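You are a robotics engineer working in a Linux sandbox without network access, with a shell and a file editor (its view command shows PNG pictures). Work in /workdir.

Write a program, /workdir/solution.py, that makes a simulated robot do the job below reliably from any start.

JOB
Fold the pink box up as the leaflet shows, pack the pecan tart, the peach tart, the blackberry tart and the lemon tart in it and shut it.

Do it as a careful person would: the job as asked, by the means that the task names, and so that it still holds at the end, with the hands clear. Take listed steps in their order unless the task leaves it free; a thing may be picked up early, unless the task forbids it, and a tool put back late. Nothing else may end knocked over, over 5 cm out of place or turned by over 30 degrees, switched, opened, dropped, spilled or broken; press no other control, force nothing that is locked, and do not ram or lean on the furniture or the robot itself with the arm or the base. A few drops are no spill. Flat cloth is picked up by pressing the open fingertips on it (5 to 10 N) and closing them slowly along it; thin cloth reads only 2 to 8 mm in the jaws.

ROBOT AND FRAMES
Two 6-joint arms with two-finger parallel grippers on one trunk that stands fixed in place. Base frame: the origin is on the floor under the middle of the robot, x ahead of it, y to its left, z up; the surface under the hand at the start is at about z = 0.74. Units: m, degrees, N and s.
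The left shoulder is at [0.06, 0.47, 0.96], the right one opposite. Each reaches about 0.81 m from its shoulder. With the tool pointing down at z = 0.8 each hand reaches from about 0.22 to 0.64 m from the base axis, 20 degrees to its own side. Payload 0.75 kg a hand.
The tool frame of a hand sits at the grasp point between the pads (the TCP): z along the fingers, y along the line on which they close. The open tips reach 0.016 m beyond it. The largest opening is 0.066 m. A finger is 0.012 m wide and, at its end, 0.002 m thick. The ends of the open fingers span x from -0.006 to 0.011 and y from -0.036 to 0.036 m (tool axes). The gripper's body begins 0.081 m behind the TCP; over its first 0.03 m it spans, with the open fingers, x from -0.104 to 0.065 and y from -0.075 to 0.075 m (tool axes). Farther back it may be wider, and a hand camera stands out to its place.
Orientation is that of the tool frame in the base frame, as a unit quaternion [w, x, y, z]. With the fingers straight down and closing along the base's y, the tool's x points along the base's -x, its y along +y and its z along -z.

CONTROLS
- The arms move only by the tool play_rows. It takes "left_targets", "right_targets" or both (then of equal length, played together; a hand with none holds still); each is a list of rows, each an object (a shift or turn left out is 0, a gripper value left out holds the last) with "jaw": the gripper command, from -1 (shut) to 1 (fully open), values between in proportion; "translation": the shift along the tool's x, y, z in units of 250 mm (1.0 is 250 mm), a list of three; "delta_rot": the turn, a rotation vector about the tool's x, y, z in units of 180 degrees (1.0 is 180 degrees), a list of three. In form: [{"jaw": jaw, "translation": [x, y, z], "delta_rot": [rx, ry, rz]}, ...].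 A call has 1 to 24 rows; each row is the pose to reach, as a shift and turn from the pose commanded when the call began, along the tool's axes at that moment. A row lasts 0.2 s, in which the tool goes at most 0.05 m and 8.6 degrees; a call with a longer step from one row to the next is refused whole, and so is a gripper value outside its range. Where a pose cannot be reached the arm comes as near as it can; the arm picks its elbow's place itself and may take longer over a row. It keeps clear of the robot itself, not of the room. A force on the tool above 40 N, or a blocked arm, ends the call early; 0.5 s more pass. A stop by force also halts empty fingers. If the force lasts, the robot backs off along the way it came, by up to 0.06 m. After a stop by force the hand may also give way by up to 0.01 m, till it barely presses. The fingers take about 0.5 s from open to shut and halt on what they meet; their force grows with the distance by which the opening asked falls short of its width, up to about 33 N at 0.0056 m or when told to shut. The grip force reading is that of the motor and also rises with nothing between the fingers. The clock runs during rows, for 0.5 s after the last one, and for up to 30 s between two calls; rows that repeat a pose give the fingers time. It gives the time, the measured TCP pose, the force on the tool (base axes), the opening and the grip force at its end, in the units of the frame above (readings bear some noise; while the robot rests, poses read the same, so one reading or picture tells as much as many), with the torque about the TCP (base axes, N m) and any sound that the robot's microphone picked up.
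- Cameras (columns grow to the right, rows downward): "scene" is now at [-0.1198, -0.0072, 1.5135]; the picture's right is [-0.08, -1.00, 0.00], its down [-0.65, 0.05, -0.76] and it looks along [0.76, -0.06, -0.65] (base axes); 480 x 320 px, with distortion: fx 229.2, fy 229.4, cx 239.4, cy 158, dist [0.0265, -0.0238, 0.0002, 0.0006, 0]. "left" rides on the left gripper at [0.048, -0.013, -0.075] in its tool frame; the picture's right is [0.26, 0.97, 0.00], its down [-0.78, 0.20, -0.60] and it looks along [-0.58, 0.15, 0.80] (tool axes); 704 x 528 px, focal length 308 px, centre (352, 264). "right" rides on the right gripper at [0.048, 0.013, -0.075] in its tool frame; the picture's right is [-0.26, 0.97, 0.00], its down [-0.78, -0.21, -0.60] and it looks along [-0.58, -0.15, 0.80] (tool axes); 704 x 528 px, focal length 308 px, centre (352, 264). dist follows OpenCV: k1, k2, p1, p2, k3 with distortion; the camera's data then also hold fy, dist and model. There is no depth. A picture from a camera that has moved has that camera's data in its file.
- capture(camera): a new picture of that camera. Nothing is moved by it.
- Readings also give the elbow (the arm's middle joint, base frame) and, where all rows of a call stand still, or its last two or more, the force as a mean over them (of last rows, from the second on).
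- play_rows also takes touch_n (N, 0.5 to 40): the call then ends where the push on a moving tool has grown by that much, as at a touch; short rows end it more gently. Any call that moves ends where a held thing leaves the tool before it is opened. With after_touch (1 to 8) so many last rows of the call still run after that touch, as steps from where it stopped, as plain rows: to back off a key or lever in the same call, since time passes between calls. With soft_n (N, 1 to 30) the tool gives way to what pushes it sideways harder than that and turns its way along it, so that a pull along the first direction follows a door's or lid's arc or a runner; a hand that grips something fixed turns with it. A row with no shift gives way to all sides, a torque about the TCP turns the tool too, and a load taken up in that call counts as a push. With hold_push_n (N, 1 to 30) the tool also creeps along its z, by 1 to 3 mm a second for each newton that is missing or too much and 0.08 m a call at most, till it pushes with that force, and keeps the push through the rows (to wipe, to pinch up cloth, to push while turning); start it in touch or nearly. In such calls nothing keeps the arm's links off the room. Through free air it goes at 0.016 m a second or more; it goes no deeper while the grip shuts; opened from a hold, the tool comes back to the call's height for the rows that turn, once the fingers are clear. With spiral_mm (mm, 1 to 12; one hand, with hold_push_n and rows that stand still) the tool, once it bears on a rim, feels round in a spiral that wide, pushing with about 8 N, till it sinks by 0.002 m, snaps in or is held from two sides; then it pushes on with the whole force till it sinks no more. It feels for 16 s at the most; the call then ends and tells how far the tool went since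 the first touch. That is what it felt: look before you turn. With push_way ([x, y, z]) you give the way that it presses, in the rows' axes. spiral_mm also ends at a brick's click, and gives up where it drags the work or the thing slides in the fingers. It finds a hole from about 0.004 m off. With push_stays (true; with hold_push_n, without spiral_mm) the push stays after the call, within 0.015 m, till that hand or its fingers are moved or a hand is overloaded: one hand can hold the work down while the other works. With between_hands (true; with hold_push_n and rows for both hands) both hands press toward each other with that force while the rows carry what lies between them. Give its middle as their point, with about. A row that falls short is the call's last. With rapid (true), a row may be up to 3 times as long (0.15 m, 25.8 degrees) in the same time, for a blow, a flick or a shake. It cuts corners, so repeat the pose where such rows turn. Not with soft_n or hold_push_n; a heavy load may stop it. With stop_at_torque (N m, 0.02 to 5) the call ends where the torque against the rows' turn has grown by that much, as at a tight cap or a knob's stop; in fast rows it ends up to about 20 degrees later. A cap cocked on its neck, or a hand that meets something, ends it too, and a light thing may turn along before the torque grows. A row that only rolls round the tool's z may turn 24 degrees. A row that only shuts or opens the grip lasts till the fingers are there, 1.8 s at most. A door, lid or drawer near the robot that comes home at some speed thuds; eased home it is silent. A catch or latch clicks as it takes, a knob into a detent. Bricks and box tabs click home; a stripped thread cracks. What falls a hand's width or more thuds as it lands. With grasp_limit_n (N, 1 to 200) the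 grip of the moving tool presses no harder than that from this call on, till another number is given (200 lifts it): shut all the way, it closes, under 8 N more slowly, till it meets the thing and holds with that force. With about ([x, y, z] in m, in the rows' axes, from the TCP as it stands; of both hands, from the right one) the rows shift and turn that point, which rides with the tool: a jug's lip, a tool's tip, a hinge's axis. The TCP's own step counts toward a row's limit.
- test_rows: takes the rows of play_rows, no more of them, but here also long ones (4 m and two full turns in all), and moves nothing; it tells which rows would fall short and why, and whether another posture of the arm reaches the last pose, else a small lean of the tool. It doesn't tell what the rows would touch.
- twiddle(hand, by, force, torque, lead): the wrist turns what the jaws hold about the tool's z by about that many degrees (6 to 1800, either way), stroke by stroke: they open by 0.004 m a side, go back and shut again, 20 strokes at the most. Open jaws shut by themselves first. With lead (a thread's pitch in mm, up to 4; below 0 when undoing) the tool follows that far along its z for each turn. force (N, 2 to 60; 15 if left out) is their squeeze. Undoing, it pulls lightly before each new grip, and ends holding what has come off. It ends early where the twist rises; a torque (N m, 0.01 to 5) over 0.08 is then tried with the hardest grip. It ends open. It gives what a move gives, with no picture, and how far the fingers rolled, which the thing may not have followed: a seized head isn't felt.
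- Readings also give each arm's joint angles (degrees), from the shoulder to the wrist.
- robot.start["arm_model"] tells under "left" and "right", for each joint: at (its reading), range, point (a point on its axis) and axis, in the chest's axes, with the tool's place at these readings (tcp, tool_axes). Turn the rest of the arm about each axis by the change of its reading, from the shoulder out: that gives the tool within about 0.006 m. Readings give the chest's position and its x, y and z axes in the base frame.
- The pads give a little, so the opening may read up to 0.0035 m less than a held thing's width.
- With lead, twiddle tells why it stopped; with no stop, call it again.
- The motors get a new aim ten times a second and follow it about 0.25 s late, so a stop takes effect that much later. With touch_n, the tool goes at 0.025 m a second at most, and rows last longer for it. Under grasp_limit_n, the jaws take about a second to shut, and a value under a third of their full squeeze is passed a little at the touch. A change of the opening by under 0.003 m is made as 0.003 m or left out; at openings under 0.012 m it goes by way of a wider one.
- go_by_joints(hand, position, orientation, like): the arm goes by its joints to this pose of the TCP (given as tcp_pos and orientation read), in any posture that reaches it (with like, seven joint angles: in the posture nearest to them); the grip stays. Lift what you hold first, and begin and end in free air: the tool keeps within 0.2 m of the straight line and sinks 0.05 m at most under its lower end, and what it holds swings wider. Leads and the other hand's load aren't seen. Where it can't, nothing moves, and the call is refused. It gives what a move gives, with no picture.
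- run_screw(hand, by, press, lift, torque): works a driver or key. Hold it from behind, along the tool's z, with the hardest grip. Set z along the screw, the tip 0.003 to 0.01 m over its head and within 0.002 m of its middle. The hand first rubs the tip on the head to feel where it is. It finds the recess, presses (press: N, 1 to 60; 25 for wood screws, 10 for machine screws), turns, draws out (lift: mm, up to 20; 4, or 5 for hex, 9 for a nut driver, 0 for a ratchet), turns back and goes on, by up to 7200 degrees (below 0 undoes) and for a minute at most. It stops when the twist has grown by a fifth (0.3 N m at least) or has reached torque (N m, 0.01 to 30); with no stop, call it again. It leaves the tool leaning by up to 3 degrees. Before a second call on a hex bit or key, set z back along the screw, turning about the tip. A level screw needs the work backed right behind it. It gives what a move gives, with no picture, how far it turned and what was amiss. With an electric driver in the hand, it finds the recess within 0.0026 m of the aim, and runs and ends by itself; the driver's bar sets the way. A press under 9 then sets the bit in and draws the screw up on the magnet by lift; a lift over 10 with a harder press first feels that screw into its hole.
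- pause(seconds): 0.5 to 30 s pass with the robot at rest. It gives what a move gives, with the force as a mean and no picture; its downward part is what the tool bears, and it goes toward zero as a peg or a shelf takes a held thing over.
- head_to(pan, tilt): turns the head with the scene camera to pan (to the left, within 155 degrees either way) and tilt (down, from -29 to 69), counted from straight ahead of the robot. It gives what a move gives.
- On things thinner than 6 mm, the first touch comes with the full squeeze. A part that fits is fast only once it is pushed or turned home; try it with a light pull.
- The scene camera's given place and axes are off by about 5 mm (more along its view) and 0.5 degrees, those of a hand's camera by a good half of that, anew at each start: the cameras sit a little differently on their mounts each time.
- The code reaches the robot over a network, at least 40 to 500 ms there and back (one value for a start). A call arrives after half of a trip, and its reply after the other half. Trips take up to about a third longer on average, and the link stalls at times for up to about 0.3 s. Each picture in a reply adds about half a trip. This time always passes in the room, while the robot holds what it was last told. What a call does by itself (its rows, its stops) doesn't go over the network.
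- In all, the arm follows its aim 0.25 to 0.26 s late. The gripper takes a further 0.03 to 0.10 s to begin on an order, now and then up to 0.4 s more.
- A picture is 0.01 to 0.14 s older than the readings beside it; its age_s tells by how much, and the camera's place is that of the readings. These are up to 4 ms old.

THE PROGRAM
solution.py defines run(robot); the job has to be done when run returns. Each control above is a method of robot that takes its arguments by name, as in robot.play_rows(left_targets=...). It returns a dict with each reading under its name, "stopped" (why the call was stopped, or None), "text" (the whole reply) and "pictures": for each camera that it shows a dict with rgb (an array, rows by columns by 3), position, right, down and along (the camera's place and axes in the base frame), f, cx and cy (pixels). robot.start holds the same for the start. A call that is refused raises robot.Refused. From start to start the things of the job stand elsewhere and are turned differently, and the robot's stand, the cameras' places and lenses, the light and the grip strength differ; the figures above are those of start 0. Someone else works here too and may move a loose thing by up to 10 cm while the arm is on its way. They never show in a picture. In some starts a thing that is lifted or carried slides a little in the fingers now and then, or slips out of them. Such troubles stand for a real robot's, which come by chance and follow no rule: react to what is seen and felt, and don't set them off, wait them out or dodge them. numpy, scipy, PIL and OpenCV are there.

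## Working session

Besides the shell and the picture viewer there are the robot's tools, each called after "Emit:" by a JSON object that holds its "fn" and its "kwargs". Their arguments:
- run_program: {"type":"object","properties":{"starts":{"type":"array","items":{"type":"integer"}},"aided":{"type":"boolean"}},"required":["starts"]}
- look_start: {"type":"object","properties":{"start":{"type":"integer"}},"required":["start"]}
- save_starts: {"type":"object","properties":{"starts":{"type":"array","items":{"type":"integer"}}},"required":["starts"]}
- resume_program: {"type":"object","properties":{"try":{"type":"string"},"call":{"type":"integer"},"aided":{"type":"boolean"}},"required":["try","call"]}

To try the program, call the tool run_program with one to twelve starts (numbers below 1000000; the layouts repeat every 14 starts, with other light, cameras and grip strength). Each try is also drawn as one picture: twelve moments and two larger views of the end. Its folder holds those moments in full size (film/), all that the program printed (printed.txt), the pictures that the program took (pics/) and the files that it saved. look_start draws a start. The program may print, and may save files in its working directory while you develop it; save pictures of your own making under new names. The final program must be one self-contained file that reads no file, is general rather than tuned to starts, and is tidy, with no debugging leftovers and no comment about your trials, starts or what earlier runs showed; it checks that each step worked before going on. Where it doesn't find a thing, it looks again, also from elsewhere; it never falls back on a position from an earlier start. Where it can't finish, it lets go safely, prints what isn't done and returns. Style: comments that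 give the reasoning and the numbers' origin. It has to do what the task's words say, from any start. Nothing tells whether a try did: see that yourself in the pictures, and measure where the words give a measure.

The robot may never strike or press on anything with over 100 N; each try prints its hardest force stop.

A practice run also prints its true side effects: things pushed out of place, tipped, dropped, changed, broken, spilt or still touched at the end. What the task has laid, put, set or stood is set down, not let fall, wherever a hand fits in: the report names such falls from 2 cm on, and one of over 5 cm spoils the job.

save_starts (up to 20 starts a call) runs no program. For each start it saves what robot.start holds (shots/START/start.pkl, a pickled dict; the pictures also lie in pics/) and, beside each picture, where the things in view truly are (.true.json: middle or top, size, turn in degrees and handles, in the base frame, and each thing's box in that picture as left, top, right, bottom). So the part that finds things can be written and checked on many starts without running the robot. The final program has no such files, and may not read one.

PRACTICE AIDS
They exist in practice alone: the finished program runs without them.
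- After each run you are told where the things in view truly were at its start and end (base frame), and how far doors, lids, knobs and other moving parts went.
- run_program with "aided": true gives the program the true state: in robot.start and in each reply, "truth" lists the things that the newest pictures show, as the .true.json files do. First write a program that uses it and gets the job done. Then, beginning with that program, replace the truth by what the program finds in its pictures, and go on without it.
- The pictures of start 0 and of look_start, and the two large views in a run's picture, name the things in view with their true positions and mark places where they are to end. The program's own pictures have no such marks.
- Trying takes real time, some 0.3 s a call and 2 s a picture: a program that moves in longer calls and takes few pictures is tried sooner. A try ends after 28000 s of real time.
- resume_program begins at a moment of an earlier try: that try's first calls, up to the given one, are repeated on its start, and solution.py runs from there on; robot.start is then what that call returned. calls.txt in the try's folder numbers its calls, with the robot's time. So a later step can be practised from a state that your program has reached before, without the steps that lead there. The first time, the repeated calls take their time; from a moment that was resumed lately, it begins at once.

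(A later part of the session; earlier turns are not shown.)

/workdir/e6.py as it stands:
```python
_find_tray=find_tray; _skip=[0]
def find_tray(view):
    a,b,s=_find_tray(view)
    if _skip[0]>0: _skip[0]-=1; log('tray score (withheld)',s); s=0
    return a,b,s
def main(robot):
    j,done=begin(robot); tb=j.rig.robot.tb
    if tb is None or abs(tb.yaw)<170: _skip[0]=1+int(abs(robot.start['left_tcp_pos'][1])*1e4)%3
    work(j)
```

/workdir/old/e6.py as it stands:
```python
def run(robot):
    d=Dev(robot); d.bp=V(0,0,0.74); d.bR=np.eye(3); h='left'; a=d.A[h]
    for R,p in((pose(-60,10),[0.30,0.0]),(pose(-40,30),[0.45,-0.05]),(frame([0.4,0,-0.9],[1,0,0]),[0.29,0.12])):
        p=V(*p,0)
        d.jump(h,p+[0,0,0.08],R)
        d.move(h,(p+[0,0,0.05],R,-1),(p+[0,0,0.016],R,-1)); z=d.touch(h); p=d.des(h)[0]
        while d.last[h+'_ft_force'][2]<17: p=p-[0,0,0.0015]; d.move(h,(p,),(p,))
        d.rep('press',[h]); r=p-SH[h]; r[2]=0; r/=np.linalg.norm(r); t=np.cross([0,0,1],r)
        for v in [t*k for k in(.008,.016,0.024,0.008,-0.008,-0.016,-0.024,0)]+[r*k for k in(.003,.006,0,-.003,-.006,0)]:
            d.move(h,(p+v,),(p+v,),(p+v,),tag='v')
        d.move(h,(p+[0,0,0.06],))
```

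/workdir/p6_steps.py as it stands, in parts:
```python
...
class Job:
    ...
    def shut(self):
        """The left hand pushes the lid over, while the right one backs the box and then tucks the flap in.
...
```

Emit:
{"fn": "run_program", "kwargs": {"starts": [110,26,96,12,40,68,80,83,86,87,88,99], "aided": true}}

```text
start 110: the program ran to its end; ended at 1240 s after 598 calls; force stops 0; side effects: none; picture: runs/100_start110/film.png
truly, at the start (base frame, m): pink box middle [0.474, 0.147, 0.741], turned 179.0 degrees; pecan tart middle [0.546, -0.257, 0.755], turned -116.0 degrees; pink box inside top [0.474, 0.146, 0.743], turned 179.0 degrees; peach tart middle [0.511, -0.331, 0.755], turned -79.0 degrees; blackberry tart middle [0.627, -0.295, 0.755], turned -42.0 degrees; lemon tart middle [0.592, -0.369, 0.755], turned -5.0 degrees; pink box lid flap middle [0.468, -0.159, 0.741], turned to 0.0 degrees (shut 90.0, open 0.0); small baking sheet middle [0.569, -0.313, 0.744], turned -116.0 degrees; pink box right back ear middle [0.37, 0.042, 0.741], turned to 0.0 degrees (shut 90.0, open 0.0); pink box right lid wing middle [0.378, -0.064, 0.741], turned to 0.0 degrees (shut 90.0, open 0.0); pink box right side middle [0.372, 0.149, 0.741], turned to -0.0 degrees (shut 90.0, open 0.0); pink box back wall middle [0.472, 0.04, 0.741], turned to -0.0 degrees (shut 90.0, open 0.0); pink box lid middle [0.47, -0.062, 0.741], turned to 0.0 degrees (shut 90.0, open 0.0); pink box right front ear middle [0.374, 0.257, 0.741], turned to -0.0 degrees (shut 90.0, open 0.0); pink box left lid wing middle [0.562, -0.067, 0.741], turned to 0.0 degrees (shut 90.0, open 0.0); pink box left back ear middle [0.574, 0.039, 0.741], turned to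 0.0 degrees (shut 90.0, open 0.0)
truly, at the end (base frame, m): pink box middle [0.429, -0.037, 0.741], turned 1.0 degrees; pecan tart middle [0.455, -0.008, 0.754], turned -101.0 degrees; peach tart middle [0.399, -0.006, 0.754], turned -80.0 degrees; blackberry tart middle [0.459, -0.066, 0.754], turned -102.0 degrees; small baking sheet middle [0.569, -0.313, 0.744], turned -116.0 degrees; pink box wall top middle [0.43, -0.115, 0.793], turned to 80.8 degrees (shut 90.0, open 0.0); pink box front wall middle [0.431, -0.119, 0.767], turned to 89.5 degrees (shut 90.0, open 0.0); pink box inner wall middle [0.43, -0.111, 0.768], turned to 98.3 degrees (shut 90.0, open 0.0); pink box lid flap middle [0.43, -0.108, 0.765], turned to 86.7 degrees (shut 90.0, open 0.0)
truly, parts that move: pink box lid flap turns from 90 (shut) to 0 (open) degrees: 0 at the start, 0 to 118.8 on the way, 86.7 at the end; pink box right back ear turns from 90 (shut) to 0 (open) degrees: 0 at the start, -26.6 to 145.7 on the way, 89.5 at the end; pink box right lid wing turns from 90 (shut) to 0 (open) degrees: 0 at the start, 0 to 155.7 on the way, 88 at the end; pink box right side turns from 90 (shut) to 0 (open) degrees: -0 at the start, -0 to 148 on the way, 89.5 at the end; pink box back wall turns from 90 (shut) to 0 (open) degrees: -0 at the start, -1.6 to 89.1 on the way, 89.1 at the end; pink box lid turns from 90 (shut) to 0 (open) degrees: 0 at the start, -1.6 to 93.4 on the way, 93.4 at the end; pink box right front ear turns from 90 (shut) to 0 (open) degrees: -0 at the start, -26.3 to 152 on the way, 89.6 at the end; pink box left lid wing turns from 90 (shut) to 0 (open) degrees: 0 at the start, 0 to 157.1 on the way, 88.6 at the end

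start 26: the program ran to its end; ended at 1279 s after 600 calls; force stops 0; side effects: none; picture: runs/100_start26/film.png
truly, at the start (base frame, m): pink box middle [0.474, 0.147, 0.741], turned 179.0 degrees; pecan tart middle [0.546, -0.256, 0.755], turned -116.0 degrees; pink box inside top [0.474, 0.146, 0.743], turned 179.0 degrees; peach tart middle [0.511, -0.33, 0.755], turned -79.0 degrees; blackberry tart middle [0.628, -0.295, 0.755], turned -42.0 degrees; lemon tart middle [0.592, -0.369, 0.755], turned -5.0 degrees; pink box right back ear middle [0.37, 0.042, 0.741], turned to 0.0 degrees (shut 90.0, open 0.0); small baking sheet middle [0.569, -0.313, 0.744], turned -116.0 degrees; pink box right side middle [0.371, 0.149, 0.741], turned to -0.0 degrees (shut 90.0, open 0.0); pink box back wall middle [0.472, 0.04, 0.741], turned to -0.0 degrees (shut 90.0, open 0.0); pink box right lid wing middle [0.378, -0.063, 0.741], turned to 0.0 degrees (shut 90.0, open 0.0); pink box lid flap middle [0.468, -0.159, 0.741], turned to 0.0 degrees (shut 90.0, open 0.0); pink box lid middle [0.47, -0.062, 0.741], turned to 0.0 degrees (shut 90.0, open 0.0); pink box right front ear middle [0.373, 0.257, 0.741], turned to -0.0 degrees (shut 90.0, open 0.0); pink box front wall middle [0.475, 0.255, 0.741], turned to -0.0 degrees (shut 90.0, open 0.0); pink box left back ear middle [0.574, 0.039, 0.741], turned to 0.0 degrees (shut 90.0, open 0.0)
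truly, at the end (base frame, m): pink box middle [0.432, -0.036, 0.741], turned 1.0 degrees; pecan tart middle [0.459, -0.006, 0.754], turned -101.0 degrees; peach tart middle [0.402, -0.006, 0.754], turned 56.0 degrees; blackberry tart middle [0.459, -0.061, 0.754], turned -102.0 degrees; small baking sheet middle [0.569, -0.313, 0.744], turned -116.0 degrees; pink box wall top middle [0.433, -0.115, 0.793], turned to 80.6 degrees (shut 90.0, open 0.0); pink box front wall middle [0.433, -0.118, 0.767], turned to 89.5 degrees (shut 90.0, open 0.0); pink box inner wall middle [0.433, -0.111, 0.768], turned to 98.5 degrees (shut 90.0, open 0.0); pink box lid flap middle [0.433, -0.107, 0.768], turned to 86.5 degrees (shut 90.0, open 0.0)
truly, parts that move: pink box right back ear turns from 90 (shut) to 0 (open) degrees: 0 at the start, -37.9 to 151.1 on the way, 89.5 at the end; pink box right side turns from 90 (shut) to 0 (open) degrees: -0 at the start, -0 to 149.7 on the way, 89.5 at the end; pink box back wall turns from 90 (shut) to 0 (open) degrees: -0 at the start, -1.6 to 89.7 on the way, 88.1 at the end; pink box right lid wing turns from 90 (shut) to 0 (open) degrees: 0 at the start, 0 to 159 on the way, 92.6 at the end; pink box lid flap turns from 90 (shut) to 0 (open) degrees: 0 at the start, 0 to 120.3 on the way, 86.5 at the end; pink box lid turns from 90 (shut) to 0 (open) degrees: 0 at the start, -1.6 to 93.3 on the way, 93.3 at the end; pink box right front ear turns from 90 (shut) to 0 (open) degrees: -0 at the start, -37.9 to 165.1 on the way, 89.6 at the end; pink box front wall turns from 90 (shut) to 0 (open) degrees: -0 at the start, -0 to 90.6 on the way, 89.5 at the end

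start 96: the program ran to its end; ended at 1475 s after 591 calls; force stops 1, the hardest at 40 N; side effects: none; picture: runs/100_start96/film.png
truly, at the start (base frame, m): pink box middle [0.474, 0.147, 0.741], turned 179.0 degrees; pecan tart middle [0.546, -0.257, 0.755], turned -116.0 degrees; pink box inside top [0.474, 0.146, 0.743], turned 179.0 degrees; peach tart middle [0.511, -0.331, 0.755], turned -79.0 degrees; blackberry tart middle [0.627, -0.295, 0.755], turned -42.0 degrees; lemon tart middle [0.592, -0.369, 0.755], turned -5.0 degrees; pink box right back ear middle [0.37, 0.042, 0.741], turned to 0.0 degrees (shut 90.0, open 0.0); pink box right lid wing middle [0.378, -0.064, 0.741], turned to 0.0 degrees (shut 90.0, open 0.0); pink box back wall middle [0.472, 0.04, 0.741], turned to -0.0 degrees (shut 90.0, open 0.0); pink box lid middle [0.47, -0.062, 0.741], turned to 0.0 degrees (shut 90.0, open 0.0); pink box right side middle [0.372, 0.149, 0.741], turned to -0.0 degrees (shut 90.0, open 0.0); pink box lid flap middle [0.468, -0.159, 0.741], turned to 0.0 degrees (shut 90.0, open 0.0); pink box left lid wing middle [0.562, -0.067, 0.741], turned to 0.0 degrees (shut 90.0, open 0.0); pink box left back ear middle [0.574, 0.039, 0.741], turned to 0.0 degrees (shut 90.0, open 0.0); pink box right front ear middle [0.374, 0.257, 0.741], turned to -0.0 degrees (shut 90.0, open 0.0); pink box left side middle [0.576, 0.146, 0.741], turned to -0.0 degrees (shut 90.0, open 0.0)
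truly, at the end (base frame, m): pink box middle [0.431, -0.038, 0.741], turned 0.0 degrees; pecan tart middle [0.458, -0.006, 0.754], turned -102.0 degrees; peach tart middle [0.4, -0.006, 0.754], turned -80.0 degrees; blackberry tart middle [0.459, -0.065, 0.754], turned -103.0 degrees; lemon tart middle [0.398, -0.07, 0.754], turned 25.0 degrees; small baking sheet middle [0.569, -0.313, 0.744], turned -116.0 degrees; pink box wall top middle [0.431, -0.117, 0.793], turned to 80.9 degrees (shut 90.0, open 0.0); pink box front wall middle [0.431, -0.12, 0.767], turned to 89.5 degrees (shut 90.0, open 0.0); pink box inner wall middle [0.431, -0.113, 0.768], turned to 98.2 degrees (shut 90.0, open 0.0); pink box lid flap middle [0.431, -0.109, 0.768], turned to 86.1 degrees (shut 90.0, open 0.0)
truly, parts that move: pink box right back ear turns from 90 (shut) to 0 (open) degrees: 0 at the start, -33 to 148.8 on the way, 84.4 at the end; pink box right lid wing turns from 90 (shut) to 0 (open) degrees: 0 at the start, 0 to 157.5 on the way, 89.8 at the end; pink box back wall turns from 90 (shut) to 0 (open) degrees: -0 at the start, -1.6 to 90.5 on the way, 87.6 at the end; pink box lid turns from 90 (shut) to 0 (open) degrees: 0 at the start, -1.8 to 93.6 on the way, 93.6 at the end; pink box right side turns from 90 (shut) to 0 (open) degrees: -0 at the start, -0 to 148.2 on the way, 89.7 at the end; pink box lid flap turns from 90 (shut) to 0 (open) degrees: 0 at the start, 0 to 120.4 on the way, 86.1 at the end; pink box left lid wing turns from 90 (shut) to 0 (open) degrees: 0 at the start, 0 to 159 on the way, 93.1 at the end; pink box left back ear turns from 90 (shut) to 0 (open) degrees: 0 at the start, -13.6 to 146.6 on the way, 89.4 at the end

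start 12: the program ran to its end; ended at 1193 s after 548 calls; force stops 0; side effects: none; picture: runs/100_start12/film.png
truly, at the start (base frame, m): pink box middle [0.474, 0.147, 0.741], turned 179.0 degrees; pecan tart middle [0.546, -0.257, 0.755], turned -116.0 degrees; pink box inside top [0.474, 0.146, 0.743], turned 179.0 degrees; peach tart middle [0.511, -0.331, 0.755], turned -79.0 degrees; blackberry tart middle [0.627, -0.295, 0.755], turned -42.0 degrees; lemon tart middle [0.592, -0.369, 0.755], turned -5.0 degrees; pink box right back ear middle [0.37, 0.042, 0.741], turned to 0.0 degrees (shut 90.0, open 0.0); pink box right lid wing middle [0.378, -0.064, 0.741], turned to 0.0 degrees (shut 90.0, open 0.0); pink box right side middle [0.372, 0.149, 0.741], turned to -0.0 degrees (shut 90.0, open 0.0); pink box back wall middle [0.472, 0.04, 0.741], turned to -0.0 degrees (shut 90.0, open 0.0); pink box lid middle [0.47, -0.062, 0.741], turned to 0.0 degrees (shut 90.0, open 0.0); pink box lid flap middle [0.468, -0.159, 0.741], turned to 0.0 degrees (shut 90.0, open 0.0); small baking sheet middle [0.569, -0.313, 0.744], turned -116.0 degrees; pink box left back ear middle [0.574, 0.039, 0.741], turned to 0.0 degrees (shut 90.0, open 0.0); pink box right front ear middle [0.374, 0.257, 0.741], turned to -0.0 degrees (shut 90.0, open 0.0); pink box left lid wing middle [0.562, -0.067, 0.741], turned to 0.0 degrees (shut 90.0, open 0.0)
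truly, at the end (base frame, m): pink box middle [0.434, -0.04, 0.741], turned 2.0 degrees; pecan tart middle [0.398, -0.009, 0.754], turned -130.0 degrees; peach tart middle [0.459, -0.009, 0.754], turned -63.0 degrees; blackberry tart middle [0.461, -0.066, 0.754], turned -101.0 degrees; small baking sheet middle [0.569, -0.313, 0.744], turned -116.0 degrees; pink box wall top middle [0.436, -0.119, 0.793], turned to 79.4 degrees (shut 90.0, open 0.0); pink box front wall middle [0.436, -0.122, 0.767], turned to 89.5 degrees (shut 90.0, open 0.0); pink box inner wall middle [0.436, -0.115, 0.769], turned to 99.7 degrees (shut 90.0, open 0.0); pink box lid flap middle [0.436, -0.111, 0.765], turned to 87.2 degrees (shut 90.0, open 0.0)
truly, parts that move: pink box right back ear turns from 90 (shut) to 0 (open) degrees: 0 at the start, -34.5 to 148.2 on the way, 89.6 at the end; pink box right lid wing turns from 90 (shut) to 0 (open) degrees: 0 at the start, 0 to 159.4 on the way, 89 at the end; pink box right side turns from 90 (shut) to 0 (open) degrees: -0 at the start, -0 to 148.6 on the way, 89.5 at the end; pink box back wall turns from 90 (shut) to 0 (open) degrees: -0 at the start, -1.7 to 89.6 on the way, 89.6 at the end; pink box lid turns from 90 (shut) to 0 (open) degrees: 0 at the start, -0.6 to 92.9 on the way, 92.9 at the end; pink box lid flap turns from 90 (shut) to 0 (open) degrees: 0 at the start, 0 to 114.9 on the way, 87.2 at the end; pink box left back ear turns from 90 (shut) to 0 (open) degrees: 0 at the start, -6 to 142.7 on the way, 89.9 at the end; pink box right front ear turns from 90 (shut) to 0 (open) degrees: -0 at the start, -34.6 to 158.2 on the way, 89.6 at the end

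start 40: the program ran to its end; ended at 1288 s after 575 calls; force stops 0; side effects: none; picture: runs/100_start40/film.png
truly, at the start (base frame, m): pink box middle [0.474, 0.147, 0.741], turned 179.0 degrees; pecan tart middle [0.546, -0.256, 0.755], turned -116.0 degrees; pink box inside top [0.474, 0.146, 0.743], turned 179.0 degrees; peach tart middle [0.511, -0.33, 0.755], turned -79.0 degrees; blackberry tart middle [0.628, -0.295, 0.755], turned -42.0 degrees; lemon tart middle [0.592, -0.369, 0.755], turned -5.0 degrees; pink box right back ear middle [0.37, 0.042, 0.741], turned to 0.0 degrees (shut 90.0, open 0.0); pink box right side middle [0.371, 0.149, 0.741], turned to -0.0 degrees (shut 90.0, open 0.0); pink box right lid wing middle [0.378, -0.063, 0.741], turned to 0.0 degrees (shut 90.0, open 0.0); pink box lid flap middle [0.468, -0.159, 0.741], turned to 0.0 degrees (shut 90.0, open 0.0); pink box back wall middle [0.472, 0.04, 0.741], turned to -0.0 degrees (shut 90.0, open 0.0); small baking sheet middle [0.569, -0.313, 0.744], turned -116.0 degrees; pink box lid middle [0.47, -0.062, 0.741], turned to 0.0 degrees (shut 90.0, open 0.0); pink box right front ear middle [0.373, 0.257, 0.741], turned to -0.0 degrees (shut 90.0, open 0.0); pink box front wall middle [0.475, 0.255, 0.741], turned to -0.0 degrees (shut 90.0, open 0.0); pink box left back ear middle [0.574, 0.039, 0.741], turned to 0.0 degrees (shut 90.0, open 0.0)
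truly, at the end (base frame, m): pink box middle [0.431, -0.041, 0.741], turned 1.0 degrees; pecan tart middle [0.459, -0.008, 0.754], turned -101.0 degrees; peach tart middle [0.4, -0.009, 0.754], turned 56.0 degrees; blackberry tart middle [0.459, -0.069, 0.754], turned -101.0 degrees; small baking sheet middle [0.569, -0.313, 0.744], turned -116.0 degrees; pink box wall top middle [0.432, -0.119, 0.793], turned to 81.7 degrees (shut 90.0, open 0.0); pink box front wall middle [0.433, -0.123, 0.767], turned to 89.5 degrees (shut 90.0, open 0.0); pink box inner wall middle [0.432, -0.115, 0.768], turned to 97.4 degrees (shut 90.0, open 0.0); pink box lid flap middle [0.432, -0.112, 0.765], turned to 87.1 degrees (shut 90.0, open 0.0)
truly, parts that move: pink box right back ear turns from 90 (shut) to 0 (open) degrees: 0 at the start, -45.4 to 151.7 on the way, 89.6 at the end; pink box right side turns from 90 (shut) to 0 (open) degrees: -0 at the start, -0 to 151.3 on the way, 89.8 at the end; pink box right lid wing turns from 90 (shut) to 0 (open) degrees: 0 at the start, 0 to 160.2 on the way, 90.2 at the end; pink box lid flap turns from 90 (shut) to 0 (open) degrees: 0 at the start, 0 to 114.1 on the way, 87.1 at the end; pink box back wall turns from 90 (shut) to 0 (open) degrees: -0 at the start, -1.6 to 89.6 on the way, 89.4 at the end; pink box lid turns from 90 (shut) to 0 (open) degrees: 0 at the start, -1.6 to 93 on the way, 93 at the end; pink box right front ear turns from 90 (shut) to 0 (open) degrees: -0 at the start, -45.4 to 152.6 on the way, 89.6 at the end; pink box front wall turns from 90 (shut) to 0 (open) degrees: -0 at the start, -0 to 90.5 on the way, 89.5 at the end

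start 68: the program ran to its end; ended at 1363 s after 638 calls; force stops 1, the hardest at 40 N; side effects: none; picture: runs/100_start68/film.png
truly, at the start (base frame, m): pink box middle [0.474, 0.147, 0.741], turned 179.0 degrees; pecan tart middle [0.546, -0.256, 0.755], turned -116.0 degrees; pink box inside top [0.474, 0.146, 0.743], turned 179.0 degrees; peach tart middle [0.511, -0.33, 0.755], turned -79.0 degrees; blackberry tart middle [0.628, -0.295, 0.755], turned -42.0 degrees; lemon tart middle [0.592, -0.369, 0.755], turned -5.0 degrees; pink box lid flap middle [0.468, -0.159, 0.741], turned to 0.0 degrees (shut 90.0, open 0.0); pink box right lid wing middle [0.378, -0.063, 0.741], turned to 0.0 degrees (shut 90.0, open 0.0); pink box right back ear middle [0.37, 0.042, 0.741], turned to 0.0 degrees (shut 90.0, open 0.0); pink box lid middle [0.47, -0.062, 0.741], turned to 0.0 degrees (shut 90.0, open 0.0); pink box right side middle [0.371, 0.149, 0.741], turned to -0.0 degrees (shut 90.0, open 0.0); small baking sheet middle [0.569, -0.313, 0.744], turned -116.0 degrees; pink box back wall middle [0.472, 0.04, 0.741], turned to -0.0 degrees (shut 90.0, open 0.0); pink box left lid wing middle [0.562, -0.067, 0.741], turned to 0.0 degrees (shut 90.0, open 0.0); pink box right front ear middle [0.373, 0.257, 0.741], turned to -0.0 degrees (shut 90.0, open 0.0); pink box left back ear middle [0.574, 0.039, 0.741], turned to 0.0 degrees (shut 90.0, open 0.0)
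truly, at the end (base frame, m): pink box middle [0.428, -0.036, 0.741], turned 1.0 degrees; pecan tart middle [0.456, 0.0, 0.754], turned -101.0 degrees; peach tart middle [0.398, -0.005, 0.754], turned 56.0 degrees; blackberry tart middle [0.457, -0.064, 0.754], turned -102.0 degrees; small baking sheet middle [0.569, -0.313, 0.744], turned -116.0 degrees; pink box wall top middle [0.429, -0.114, 0.793], turned to 81.1 degrees (shut 90.0, open 0.0); pink box front wall middle [0.429, -0.118, 0.767], turned to 89.5 degrees (shut 90.0, open 0.0); pink box inner wall middle [0.429, -0.11, 0.768], turned to 98.0 degrees (shut 90.0, open 0.0); pink box lid flap middle [0.429, -0.107, 0.765], turned to 87.3 degrees (shut 90.0, open 0.0)
truly, parts that move: pink box lid flap turns from 90 (shut) to 0 (open) degrees: 0 at the start, 0 to 122.5 on the way, 87.3 at the end; pink box right lid wing turns from 90 (shut) to 0 (open) degrees: 0 at the start, 0 to 156.9 on the way, 88.4 at the end; pink box right back ear turns from 90 (shut) to 0 (open) degrees: 0 at the start, -12.2 to 153 on the way, 89.6 at the end; pink box lid turns from 90 (shut) to 0 (open) degrees: 0 at the start, -1.7 to 92.8 on the way, 92.8 at the end; pink box right side turns from 90 (shut) to 0 (open) degrees: -0 at the start, -0 to 140.5 on the way, 90.2 at the end; pink box back wall turns from 90 (shut) to 0 (open) degrees: -0 at the start, -1.7 to 89.6 on the way, 89.6 at the end; pink box left lid wing turns from 90 (shut) to 0 (open) degrees: 0 at the start, 0 to 159.6 on the way, 89.7 at the end; pink box right front ear turns from 90 (shut) to 0 (open) degrees: -0 at the start, -12.2 to 158.6 on the way, 89.6 at the end

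start 80: the program ran to its end; ended at 1283 s after 597 calls; force stops 1, the hardest at 40 N; side effects: none; picture: runs/100_start80/film.png
truly, at the start (base frame, m): pink box middle [0.419, 0.103, 0.741], turned 18.0 degrees; pecan tart middle [0.498, -0.234, 0.755], turned -151.0 degrees; pink box inside top [0.418, 0.104, 0.743], turned 18.0 degrees; peach tart middle [0.427, -0.274, 0.755], turned -114.0 degrees; blackberry tart middle [0.542, -0.313, 0.755], turned -77.0 degrees; lemon tart middle [0.471, -0.353, 0.755], turned -40.0 degrees; pink box left side middle [0.322, 0.07, 0.741], turned to -0.0 degrees (shut 90.0, open 0.0); pink box left front ear middle [0.356, -0.032, 0.741], turned to -0.0 degrees (shut 90.0, open 0.0); small baking sheet middle [0.484, -0.293, 0.744], turned -151.0 degrees; pink box left back ear middle [0.288, 0.172, 0.741], turned to 0.0 degrees (shut 90.0, open 0.0); pink box front wall middle [0.452, 0.001, 0.741], turned to -0.0 degrees (shut 90.0, open 0.0); pink box wall top middle [0.461, -0.027, 0.741], turned to -0.0 degrees (shut 90.0, open 0.0); pink box inner wall middle [0.47, -0.054, 0.741], turned to -0.0 degrees (shut 90.0, open 0.0); pink box back wall middle [0.385, 0.204, 0.741], turned to -0.0 degrees (shut 90.0, open 0.0); pink box right side middle [0.516, 0.135, 0.741], turned to -0.0 degrees (shut 90.0, open 0.0); pink box right front ear middle [0.549, 0.033, 0.741], turned to -0.0 degrees (shut 90.0, open 0.0)
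truly, at the end (base frame, m): pink box middle [0.419, -0.039, 0.741], turned 1.0 degrees; pecan tart middle [0.39, -0.008, 0.754], turned 149.0 degrees; peach tart middle [0.447, -0.006, 0.754], turned -116.0 degrees; lemon tart middle [0.45, -0.068, 0.754], turned 79.0 degrees; small baking sheet middle [0.484, -0.293, 0.744], turned -151.0 degrees; pink box wall top middle [0.421, -0.118, 0.793], turned to 79.3 degrees (shut 90.0, open 0.0); pink box front wall middle [0.421, -0.121, 0.767], turned to 89.6 degrees (shut 90.0, open 0.0); pink box inner wall middle [0.421, -0.114, 0.769], turned to 99.8 degrees (shut 90.0, open 0.0); pink box lid flap middle [0.421, -0.11, 0.765], turned to 86.1 degrees (shut 90.0, open 0.0)
truly, parts that move: pink box left side turns from 90 (shut) to 0 (open) degrees: -0 at the start, -0 to 148.9 on the way, 89.6 at the end; pink box left front ear turns from 90 (shut) to 0 (open) degrees: -0 at the start, -28.5 to 152.7 on the way, 89.6 at the end; pink box left back ear turns from 90 (shut) to 0 (open) degrees: 0 at the start, -28.8 to 144.5 on the way, 89.5 at the end; pink box front wall turns from 90 (shut) to 0 (open) degrees: -0 at the start, -0 to 90.6 on the way, 89.6 at the end; pink box wall top turns from 90 (shut) to 0 (open) degrees: -0 at the start, -0.1 to 98.7 on the way, 79.3 at the end; pink box inner wall turns from 90 (shut) to 0 (open) degrees: -0 at the start, -0.1 to 111.6 on the way, 99.8 at the end; pink box back wall turns from 90 (shut) to 0 (open) degrees: -0 at the start, -1.3 to 88.4 on the way, 88.4 at the end; pink box right side turns from 90 (shut) to 0 (open) degrees: -0 at the start, -0 to 147.3 on the way, 89.6 at the end

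start 83: the program ran to its end; ended at 1239 s after 523 calls; force stops 0; side effects: none; picture: runs/100_start83/film.png
truly, at the start (base frame, m): pink box middle [0.35, 0.053, 0.741], turned 4.0 degrees; pecan tart middle [0.443, -0.221, 0.755], turned -139.0 degrees; pink box inside top [0.349, 0.055, 0.743], turned 4.0 degrees; peach tart middle [0.381, -0.275, 0.755], turned -102.0 degrees; blackberry tart middle [0.502, -0.289, 0.755], turned -65.0 degrees; lemon tart middle [0.44, -0.343, 0.755], turned -28.0 degrees; pink box left front ear middle [0.256, -0.061, 0.741], turned to -0.0 degrees (shut 90.0, open 0.0); pink box left side middle [0.248, 0.046, 0.741], turned to -0.0 degrees (shut 90.0, open 0.0); pink box front wall middle [0.357, -0.054, 0.741], turned to -0.0 degrees (shut 90.0, open 0.0); pink box wall top middle [0.359, -0.083, 0.741], turned to -0.0 degrees (shut 90.0, open 0.0); pink box inner wall middle [0.361, -0.111, 0.741], turned to 0.0 degrees (shut 90.0, open 0.0); small baking sheet middle [0.441, -0.282, 0.744], turned -139.0 degrees; pink box left back ear middle [0.24, 0.152, 0.741], turned to 0.0 degrees (shut 90.0, open 0.0); pink box back wall middle [0.342, 0.16, 0.741], turned to -0.0 degrees (shut 90.0, open 0.0); pink box right front ear middle [0.459, -0.047, 0.741], turned to -0.0 degrees (shut 90.0, open 0.0); pink box right side middle [0.452, 0.06, 0.741], turned to -0.0 degrees (shut 90.0, open 0.0)
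truly, at the end (base frame, m): pink box middle [0.414, -0.032, 0.741], turned 1.0 degrees; pecan tart middle [0.441, -0.004, 0.754], turned -123.0 degrees; peach tart middle [0.386, -0.001, 0.754], turned 19.0 degrees; lemon tart middle [0.447, -0.06, 0.754], turned 92.0 degrees; small baking sheet middle [0.441, -0.282, 0.744], turned -139.0 degrees; pink box wall top middle [0.416, -0.11, 0.793], turned to 80.6 degrees (shut 90.0, open 0.0); pink box front wall middle [0.416, -0.113, 0.767], turned to 89.5 degrees (shut 90.0, open 0.0); pink box inner wall middle [0.416, -0.106, 0.768], turned to 98.5 degrees (shut 90.0, open 0.0); pink box lid flap middle [0.416, -0.102, 0.771], turned to 87.0 degrees (shut 90.0, open 0.0)
truly, parts that move: pink box left front ear turns from 90 (shut) to 0 (open) degrees: -0 at the start, -27.9 to 150.1 on the way, 89.6 at the end; pink box left side turns from 90 (shut) to 0 (open) degrees: -0 at the start, -0 to 147 on the way, 89.5 at the end; pink box front wall turns from 90 (shut) to 0 (open) degrees: -0 at the start, -0 to 90.6 on the way, 89.5 at the end; pink box wall top turns from 90 (shut) to 0 (open) degrees: -0 at the start, -0.1 to 98.9 on the way, 80.6 at the end; pink box inner wall turns from 90 (shut) to 0 (open) degrees: 0 at the start, -0.1 to 111.3 on the way, 98.5 at the end; pink box left back ear turns from 90 (shut) to 0 (open) degrees: 0 at the start, -27.9 to 150.8 on the way, 89.4 at the end; pink box back wall turns from 90 (shut) to 0 (open) degrees: -0 at the start, -0.4 to 89.8 on the way, 87.5 at the end; pink box right front ear turns from 90 (shut) to 0 (open) degrees: -0 at the start, -28.3 to 150.3 on the way, 89.6 at the end

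start 86: the program ran to its end; ended at 1428 s after 575 calls; force stops 0; side effects: none; picture: runs/100_start86/film.png
truly, at the start (base frame, m): pink box middle [0.366, 0.053, 0.741], turned -15.0 degrees; pecan tart middle [0.363, -0.354, 0.755], turned -2.0 degrees; pink box inside top [0.366, 0.055, 0.743], turned -15.0 degrees; peach tart middle [0.445, -0.356, 0.755], turned 35.0 degrees; blackberry tart middle [0.365, -0.264, 0.755], turned 72.0 degrees; lemon tart middle [0.447, -0.266, 0.755], turned 109.0 degrees; small baking sheet middle [0.405, -0.31, 0.744], turned -2.0 degrees; pink box inner wall middle [0.323, -0.106, 0.741], turned to 0.0 degrees (shut 90.0, open 0.0); pink box left front ear middle [0.239, -0.024, 0.741], turned to -0.0 degrees (shut 90.0, open 0.0); pink box left side middle [0.267, 0.08, 0.741], turned to -0.0 degrees (shut 90.0, open 0.0); pink box front wall middle [0.338, -0.05, 0.741], turned to -0.0 degrees (shut 90.0, open 0.0); pink box wall top middle [0.33, -0.078, 0.741], turned to -0.0 degrees (shut 90.0, open 0.0); pink box right front ear middle [0.436, -0.077, 0.741], turned to -0.0 degrees (shut 90.0, open 0.0); pink box left back ear middle [0.295, 0.183, 0.741], turned to 0.0 degrees (shut 90.0, open 0.0); pink box right side middle [0.464, 0.027, 0.741], turned to -0.0 degrees (shut 90.0, open 0.0); pink box back wall middle [0.394, 0.157, 0.741], turned to -0.0 degrees (shut 90.0, open 0.0)
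truly, at the end (base frame, m): pink box middle [0.418, -0.043, 0.741], turned 0.0 degrees; pecan tart middle [0.448, -0.01, 0.754], turned -164.0 degrees; peach tart middle [0.387, -0.011, 0.754], turned 170.0 degrees; blackberry tart middle [0.446, -0.072, 0.754], turned 177.0 degrees; small baking sheet middle [0.405, -0.31, 0.744], turned -2.0 degrees; pink box wall top middle [0.418, -0.121, 0.793], turned to 81.7 degrees (shut 90.0, open 0.0); pink box front wall middle [0.418, -0.125, 0.767], turned to 89.5 degrees (shut 90.0, open 0.0); pink box inner wall middle [0.418, -0.118, 0.768], turned to 97.4 degrees (shut 90.0, open 0.0); pink box lid flap middle [0.418, -0.113, 0.767], turned to 86.6 degrees (shut 90.0, open 0.0)
truly, parts that move: pink box inner wall turns from 90 (shut) to 0 (open) degrees: 0 at the start, -0.1 to 111 on the way, 97.4 at the end; pink box left front ear turns from 90 (shut) to 0 (open) degrees: -0 at the start, -26.2 to 148.5 on the way, 89.6 at the end; pink box left side turns from 90 (shut) to 0 (open) degrees: -0 at the start, -0 to 145.8 on the way, 89.5 at the end; pink box front wall turns from 90 (shut) to 0 (open) degrees: -0 at the start, -0 to 90.6 on the way, 89.5 at the end; pink box wall top turns from 90 (shut) to 0 (open) degrees: -0 at the start, -0.1 to 98.9 on the way, 81.7 at the end; pink box right front ear turns from 90 (shut) to 0 (open) degrees: -0 at the start, -16.5 to 158.6 on the way, 89.6 at the end; pink box left back ear turns from 90 (shut) to 0 (open) degrees: 0 at the start, -26.1 to 152.1 on the way, 89.5 at the end; pink box right side turns from 90 (shut) to 0 (open) degrees: -0 at the start, -0 to 143 on the way, 89.5 at the end

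start 87: the program ran to its end; ended at 1212 s after 536 calls; force stops 1, the hardest at 40 N; side effects: none; picture: runs/100_start87/film.png
truly, at the start (base frame, m): pink box middle [0.469, 0.258, 0.741], turned 24.0 degrees; pecan tart middle [0.511, -0.235, 0.755], turned -88.0 degrees; pink box inside top [0.468, 0.26, 0.743], turned 24.0 degrees; peach tart middle [0.514, -0.317, 0.755], turned -51.0 degrees; blackberry tart middle [0.601, -0.231, 0.755], turned -14.0 degrees; lemon tart middle [0.604, -0.313, 0.755], turned 23.0 degrees; pink box left front ear middle [0.419, 0.119, 0.741], turned to -0.0 degrees (shut 90.0, open 0.0); pink box left side middle [0.375, 0.217, 0.741], turned to -0.0 degrees (shut 90.0, open 0.0); small baking sheet middle [0.558, -0.274, 0.744], turned -88.0 degrees; pink box front wall middle [0.512, 0.16, 0.741], turned to -0.0 degrees (shut 90.0, open 0.0); pink box wall top middle [0.524, 0.134, 0.741], turned to -0.0 degrees (shut 90.0, open 0.0); pink box inner wall middle [0.535, 0.108, 0.741], turned to 0.0 degrees (shut 90.0, open 0.0); pink box left back ear middle [0.333, 0.315, 0.741], turned to 0.0 degrees (shut 90.0, open 0.0)
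truly, at the end (base frame, m): pink box middle [0.421, -0.041, 0.741], turned 0.0 degrees; pecan tart middle [0.389, -0.01, 0.754], turned 32.0 degrees; peach tart middle [0.45, -0.009, 0.754], turned 145.0 degrees; blackberry tart middle [0.45, -0.067, 0.754], turned -58.0 degrees; small baking sheet middle [0.558, -0.274, 0.744], turned -88.0 degrees; pink box wall top middle [0.421, -0.119, 0.793], turned to 79.3 degrees (shut 90.0, open 0.0); pink box front wall middle [0.421, -0.123, 0.767], turned to 89.5 degrees (shut 90.0, open 0.0); pink box inner wall middle [0.421, -0.116, 0.769], turned to 99.8 degrees (shut 90.0, open 0.0); pink box lid flap middle [0.421, -0.111, 0.771], turned to 87.0 degrees (shut 90.0, open 0.0)
truly, parts that move: pink box left front ear turns from 90 (shut) to 0 (open) degrees: -0 at the start, -23.8 to 150.8 on the way, 89.6 at the end; pink box left side turns from 90 (shut) to 0 (open) degrees: -0 at the start, -0 to 147.1 on the way, 89.5 at the end; pink box front wall turns from 90 (shut) to 0 (open) degrees: -0 at the start, -0 to 90.6 on the way, 89.5 at the end; pink box wall top turns from 90 (shut) to 0 (open) degrees: -0 at the start, -0.1 to 98.4 on the way, 79.3 at the end; pink box inner wall turns from 90 (shut) to 0 (open) degrees: 0 at the start, -0.1 to 111.8 on the way, 99.8 at the end; pink box left back ear turns from 90 (shut) to 0 (open) degrees: 0 at the start, -24.1 to 139.8 on the way, 89.4 at the end; pink box left lid wing turns from 90 (shut) to 0 (open) degrees: 0 at the start, 0 to 161.6 on the way, 91.5 at the end; pink box lid turns from 90 (shut) to 0 (open) degrees: -0 at the start, -0.1 to 92.8 on the way, 92.8 at the end

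start 88: the program ran to its end; ended at 1304 s after 562 calls; force stops 0; side effects: none; picture: runs/100_start88/film.png
truly, at the start (base frame, m): pink box middle [0.392, 0.07, 0.741], turned -31.0 degrees; pecan tart middle [0.587, -0.27, 0.755], turned 166.0 degrees; pink box inside top [0.393, 0.071, 0.743], turned -31.0 degrees; peach tart middle [0.507, -0.251, 0.755], turned -157.0 degrees; blackberry tart middle [0.566, -0.358, 0.755], turned -120.0 degrees; lemon tart middle [0.486, -0.338, 0.755], turned -83.0 degrees; pink box left side middle [0.305, 0.123, 0.741], turned to -0.0 degrees (shut 90.0, open 0.0); pink box front wall middle [0.337, -0.022, 0.741], turned to -0.0 degrees (shut 90.0, open 0.0); pink box left front ear middle [0.249, 0.031, 0.741], turned to -0.0 degrees (shut 90.0, open 0.0); pink box wall top middle [0.322, -0.046, 0.741], turned to -0.0 degrees (shut 90.0, open 0.0); pink box back wall middle [0.448, 0.162, 0.741], turned to -0.0 degrees (shut 90.0, open 0.0); pink box right side middle [0.48, 0.017, 0.741], turned to -0.0 degrees (shut 90.0, open 0.0); pink box inner wall middle [0.307, -0.071, 0.741], turned to 0.0 degrees (shut 90.0, open 0.0); pink box left back ear middle [0.36, 0.214, 0.741], turned to 0.0 degrees (shut 90.0, open 0.0); pink box right front ear middle [0.424, -0.075, 0.741], turned to -0.0 degrees (shut 90.0, open 0.0); small baking sheet middle [0.537, -0.304, 0.744], turned 166.0 degrees
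truly, at the end (base frame, m): pink box middle [0.42, -0.04, 0.741], turned 1.0 degrees; pecan tart middle [0.389, -0.006, 0.754], turned 122.0 degrees; peach tart middle [0.45, -0.006, 0.754], turned 22.0 degrees; lemon tart middle [0.448, -0.067, 0.754], turned 37.0 degrees; small baking sheet middle [0.536, -0.304, 0.744], turned 166.0 degrees; pink box wall top middle [0.422, -0.119, 0.793], turned to 79.5 degrees (shut 90.0, open 0.0); pink box front wall middle [0.422, -0.122, 0.767], turned to 89.5 degrees (shut 90.0, open 0.0); pink box inner wall middle [0.421, -0.115, 0.769], turned to 99.6 degrees (shut 90.0, open 0.0); pink box lid flap middle [0.421, -0.11, 0.771], turned to 86.9 degrees (shut 90.0, open 0.0)
truly, parts that move: pink box left side turns from 90 (shut) to 0 (open) degrees: -0 at the start, -0 to 148.8 on the way, 89.5 at the end; pink box front wall turns from 90 (shut) to 0 (open) degrees: -0 at the start, -0 to 90.6 on the way, 89.5 at the end; pink box left front ear turns from 90 (shut) to 0 (open) degrees: -0 at the start, -34.8 to 150.1 on the way, 89.6 at the end; pink box wall top turns from 90 (shut) to 0 (open) degrees: -0 at the start, -0.1 to 98.9 on the way, 79.5 at the end; pink box back wall turns from 90 (shut) to 0 (open) degrees: -0 at the start, -0.4 to 90.2 on the way, 87.5 at the end; pink box right side turns from 90 (shut) to 0 (open) degrees: -0 at the start, -0 to 147 on the way, 89.5 at the end; pink box inner wall turns from 90 (shut) to 0 (open) degrees: 0 at the start, -0.1 to 113.1 on the way, 99.6 at the end; pink box left back ear turns from 90 (shut) to 0 (open) degrees: 0 at the start, -34.8 to 147.3 on the way, 89.4 at the end

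start 99: the program ran to its end; ended at 1305 s after 546 calls; force stops 0; side effects: none; picture: runs/100_start99/film.png
truly, at the start (base frame, m): pink box middle [0.434, 0.19, 0.741], turned -159.0 degrees; pecan tart middle [0.645, -0.215, 0.755], turned -143.0 degrees; pink box inside top [0.435, 0.189, 0.743], turned -159.0 degrees; peach tart middle [0.58, -0.264, 0.755], turned -106.0 degrees; blackberry tart middle [0.699, -0.287, 0.755], turned -69.0 degrees; lemon tart middle [0.634, -0.336, 0.755], turned -32.0 degrees; small baking sheet middle [0.639, -0.275, 0.744], turned -143.0 degrees; pink box right back ear middle [0.378, 0.054, 0.741], turned to 0.0 degrees (shut 90.0, open 0.0); pink box right side middle [0.339, 0.153, 0.741], turned to -0.0 degrees (shut 90.0, open 0.0); pink box lid flap middle [0.546, -0.095, 0.741], turned to 0.0 degrees (shut 90.0, open 0.0); pink box right lid wing middle [0.426, -0.041, 0.741], turned to 0.0 degrees (shut 90.0, open 0.0); pink box right front ear middle [0.3, 0.253, 0.741], turned to -0.0 degrees (shut 90.0, open 0.0); pink box back wall middle [0.473, 0.091, 0.741], turned to -0.0 degrees (shut 90.0, open 0.0); pink box lid middle [0.511, -0.004, 0.741], turned to 0.0 degrees (shut 90.0, open 0.0); pink box front wall middle [0.395, 0.29, 0.741], turned to -0.0 degrees (shut 90.0, open 0.0); pink box wall top middle [0.384, 0.317, 0.741], turned to -0.0 degrees (shut 90.0, open 0.0)
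truly, at the end (base frame, m): pink box middle [0.424, -0.039, 0.741], turned 2.0 degrees; pecan tart middle [0.45, -0.008, 0.754], turned -129.0 degrees; peach tart middle [0.395, -0.006, 0.754], turned 27.0 degrees; blackberry tart middle [0.454, -0.067, 0.754], turned -129.0 degrees; pink box wall top middle [0.426, -0.117, 0.793], turned to 79.0 degrees (shut 90.0, open 0.0); pink box front wall middle [0.426, -0.121, 0.767], turned to 89.6 degrees (shut 90.0, open 0.0); pink box inner wall middle [0.426, -0.113, 0.769], turned to 100.1 degrees (shut 90.0, open 0.0); pink box lid flap middle [0.426, -0.109, 0.765], turned to 85.5 degrees (shut 90.0, open 0.0); small baking sheet middle [0.639, -0.275, 0.744], turned -143.0 degrees
truly, parts that move: pink box right back ear turns from 90 (shut) to 0 (open) degrees: 0 at the start, -31.8 to 143.8 on the way, 89.5 at the end; pink box right side turns from 90 (shut) to 0 (open) degrees: -0 at the start, -0 to 148.6 on the way, 89.6 at the end; pink box lid flap turns from 90 (shut) to 0 (open) degrees: 0 at the start, 0 to 109.6 on the way, 85.5 at the end; pink box right lid wing turns from 90 (shut) to 0 (open) degrees: 0 at the start, 0 to 160.3 on the way, 91.3 at the end; pink box right front ear turns from 90 (shut) to 0 (open) degrees: -0 at the start, -31.3 to 153.6 on the way, 89.6 at the end; pink box back wall turns from 90 (shut) to 0 (open) degrees: -0 at the start, -1.8 to 90.6 on the way, 88.1 at the end; pink box lid turns from 90 (shut) to 0 (open) degrees: 0 at the start, -1.7 to 94.4 on the way, 94.4 at the end; pink box front wall turns from 90 (shut) to 0 (open) degrees: -0 at the start, -0 to 90.6 on the way, 89.6 at the end
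```

```bash
cd /workdir
mkdir -p old/v100 && cp p*.py old/v100/; for d in runs/100_*; do echo == $d; grep -E "TROUBLE|GAVE|Error|File|END|brink|scores|STOP.*40 N" $d/log.txt | cut -c1-170; done
```

```text
== runs/100_start110
scores 4.772359 1.683161 1.1200085 [0.7   0.128 0.74 ] [ 0.568 -0.324  0.74 ]
brink 0.34420900507081975 0.004209005070819782
#598 END  (429.0 -37.0 1.0) FW=90 WT=81 IW=98 FL=87
== runs/100_start12
scores 3.4682143 1.7749903 1.1518764 [0.684 0.152 0.74 ] [ 0.552 -0.296  0.74 ]
brink 0.3482303014741629 0.016230301474162934
#548 END  (434.0 -40.0 2.0) FE-=90 FW=90 WT=79 IW=100 FL=87
== runs/100_start26
scores 4.1269164 1.1830024 0.8655768 [0.724 0.136 0.74 ] [ 0.588 -0.32   0.74 ]
brink 0.34825701934569536 -0.007742980654304621
#600 END  (432.0 -36.0 1.0) FE-=90 FW=90 WT=81 IW=98 FL=86
== runs/100_start40
scores 4.529686 2.0984938 1.1882325 [0.708 0.148 0.74 ] [ 0.572 -0.308  0.74 ]
brink 0.3478267520247217 -0.00017324797527829006
#575 END  (431.0 -41.0 1.0) FW=90 WT=82 IW=97 FL=87
== runs/100_start68
scores 4.7037153 1.7576467 1.1672555 [0.704 0.136 0.74 ] [ 0.568 -0.32   0.74 ]
brink 0.34791525243388693 0.003915252433886962
   STOP 144 stopped in row 5 (left hand): the force on the tool passed its limit at 40 N (the readings are from after the stop); the commanded pose is now the measured on
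#638 END  (428.0 -36.0 1.0) FW=90 WT=81 IW=98 FL=87
== runs/100_start80
scores 4.0597363 1.9802939 0 [0.688 0.108 0.74 ] [ 0.48  -0.288  0.74 ]
scores 4.073414 1.9966377 0 [0.684 0.108 0.74 ] [ 0.476 -0.288  0.74 ]
scores 3.8465579 2.027051 1.1061331 [0.68  0.108 0.74 ] [ 0.472 -0.288  0.74 ]
brink 0.2995881121039745 0.007588112103974476
   STOP 137 stopped in row 21 (left hand): the force on the tool passed its limit at 40 N (the readings are from after the stop); the commanded pose is now the measured o
#597 END  (419.0 -39.0 1.0) FE-=90 FW=90 WT=79 IW=100 FL=86
== runs/100_start83
scores 3.8171673 2.0518832 0 [0.648 0.12  0.74 ] [ 0.44 -0.28  0.74]
scores 3.677991 2.096186 0 [0.644 0.12  0.74 ] [ 0.436 -0.28   0.74 ]
scores 3.5876813 2.0395827 1.1054908 [0.644 0.12  0.74 ] [ 0.436 -0.28   0.74 ]
brink 0.2276240017062656 0.007624001706265593
#523 END  (414.0 -32.0 1.0) FE-=90 FW=90 WT=81 IW=98 FL=87
== runs/100_start86
scores 4.708832 2.2734208 0 [0.632 0.096 0.74 ] [ 0.396 -0.304  0.74 ]
scores 4.789306 2.238461 0 [0.628 0.096 0.74 ] [ 0.396 -0.304  0.74 ]
scores 4.525078 2.2586641 0 [0.628 0.092 0.74 ] [ 0.392 -0.304  0.74 ]
scores 4.6692724 2.240439 1.187681 [0.632 0.1   0.74 ] [ 0.396 -0.304  0.74 ]
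brink 0.2474543798489751 0.007454379848975068
#575 END  (418.0 -43.0 0.0) FW=90 WT=82 IW=97 FL=87
== runs/100_start87
scores 3.7358556 2.030491 0 [0.644 0.148 0.74 ] [ 0.56  -0.276  0.74 ]
scores 3.7195568 1.9938793 1.0819149 [0.644 0.148 0.74 ] [ 0.56  -0.276  0.74 ]
brink 0.29350775405799023 -0.0024922459420098075
   STOP 122 stopped in row 10 (left hand): the force on the tool passed its limit at 40 N (the readings are from after the stop); the commanded pose is now the measured o
#536 END  (421.0 -41.0 0.0) FW=90 WT=79 IW=100 FL=87
== runs/100_start88
scores 4.5389338 1.59115 0 [0.644 0.236 0.74 ] [ 0.536 -0.308  0.74 ]
scores 4.5508466 1.584194 0 [0.648 0.236 0.74 ] [ 0.536 -0.308  0.74 ]
scores 4.656552 1.5407509 0 [0.648 0.236 0.74 ] [ 0.536 -0.308  0.74 ]
scores 4.582135 1.6304294 0.96396405 [0.644 0.236 0.74 ] [ 0.536 -0.304  0.74 ]
brink 0.24445336986362406 0.0004533698636240424
#562 END  (420.0 -40.0 1.0) FW=90 WT=80 IW=100 FL=87
== runs/100_start96
scores 4.291427 1.4042765 1.0214828 [0.712 0.144 0.74 ] [ 0.576 -0.312  0.74 ]
brink 0.3465831906427889 -0.0014168093572110574
   STOP 141 stopped in row 4 (left hand): the force on the tool passed its limit at 40 N (the readings are from after the stop); the commanded pose is now the measured on
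#591 END  (431.0 -38.0 0.0) FW=90 WT=81 IW=98 FL=86
== runs/100_start99
scores 3.8965595 2.1323035 0 [0.616 0.164 0.74 ] [ 0.616 -0.276  0.74 ]
scores 3.9768314 2.0712242 1.0326792 [0.62  0.164 0.74 ] [ 0.62 -0.28  0.74]
brink 0.2977095290678359 0.013709529067835846
#546 END  (424.0 -39.0 2.0) FW=90 WT=79 IW=100 FL=86
```

```bash
cd /workdir && for n in 110 26 96 12 40 68; do echo "== $n: $(sed -n '/CK 5/,/CK 6/p' runs/100_start$n/log.txt | grep -E "pinch|most|carried" | sed -E 's/^#[0-9]+ (pinch|most|carried)[^(]*\(([0-9]+)\.0 ([-0-9]+)\.0 ([-0-9]+)\.0\).*/\1:\2,\4/' | tr '\n' ' ')"; done; python3 fin.py
```

```text
== 110: pinch:426,1 pinch:427,1 pinch:424,3 pinch:423,5 carried:449,0 pinch:449,0 pinch:449,-1 pinch:452,-2 most:463,-3 most:462,-3 pinch:463,-3 pinch:461,-3 most:461,-3 
== 26: pinch:430,1 pinch:432,2 pinch:428,3 carried:457,1 pinch:456,1 pinch:464,1 most:466,1 most:466,1 pinch:468,1 pinch:468,1 most:470,0 most:469,1 
== 96: pinch:427,1 pinch:429,2 pinch:424,4 carried:451,0 pinch:451,1 pinch:453,1 most:465,-2 most:464,-1 most:467,-1 pinch:467,-2 pinch:469,-2 most:469,-2 
== 12: pinch:429,1 pinch:430,2 pinch:421,6 carried:456,1 pinch:455,1 pinch:457,-1 most:463,-2 most:462,-2 pinch:463,-2 pinch:463,-2 
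== 40: pinch:425,0 pinch:426,2 pinch:423,4 carried:455,1 pinch:455,1 pinch:460,-1 most:465,-4 most:464,-4 pinch:465,-4 pinch:465,-4 
== 68: pinch:429,1 pinch:431,2 pinch:427,5 carried:456,0 pinch:456,0 pinch:457,0 pinch:460,-3 most:461,-3 most:461,-3 pinch:461,-3 pinch:462,-3 pinch:461,-3 most:461,-3 
2204 lines; long: [] trailing: []
unused: {'_'}
```

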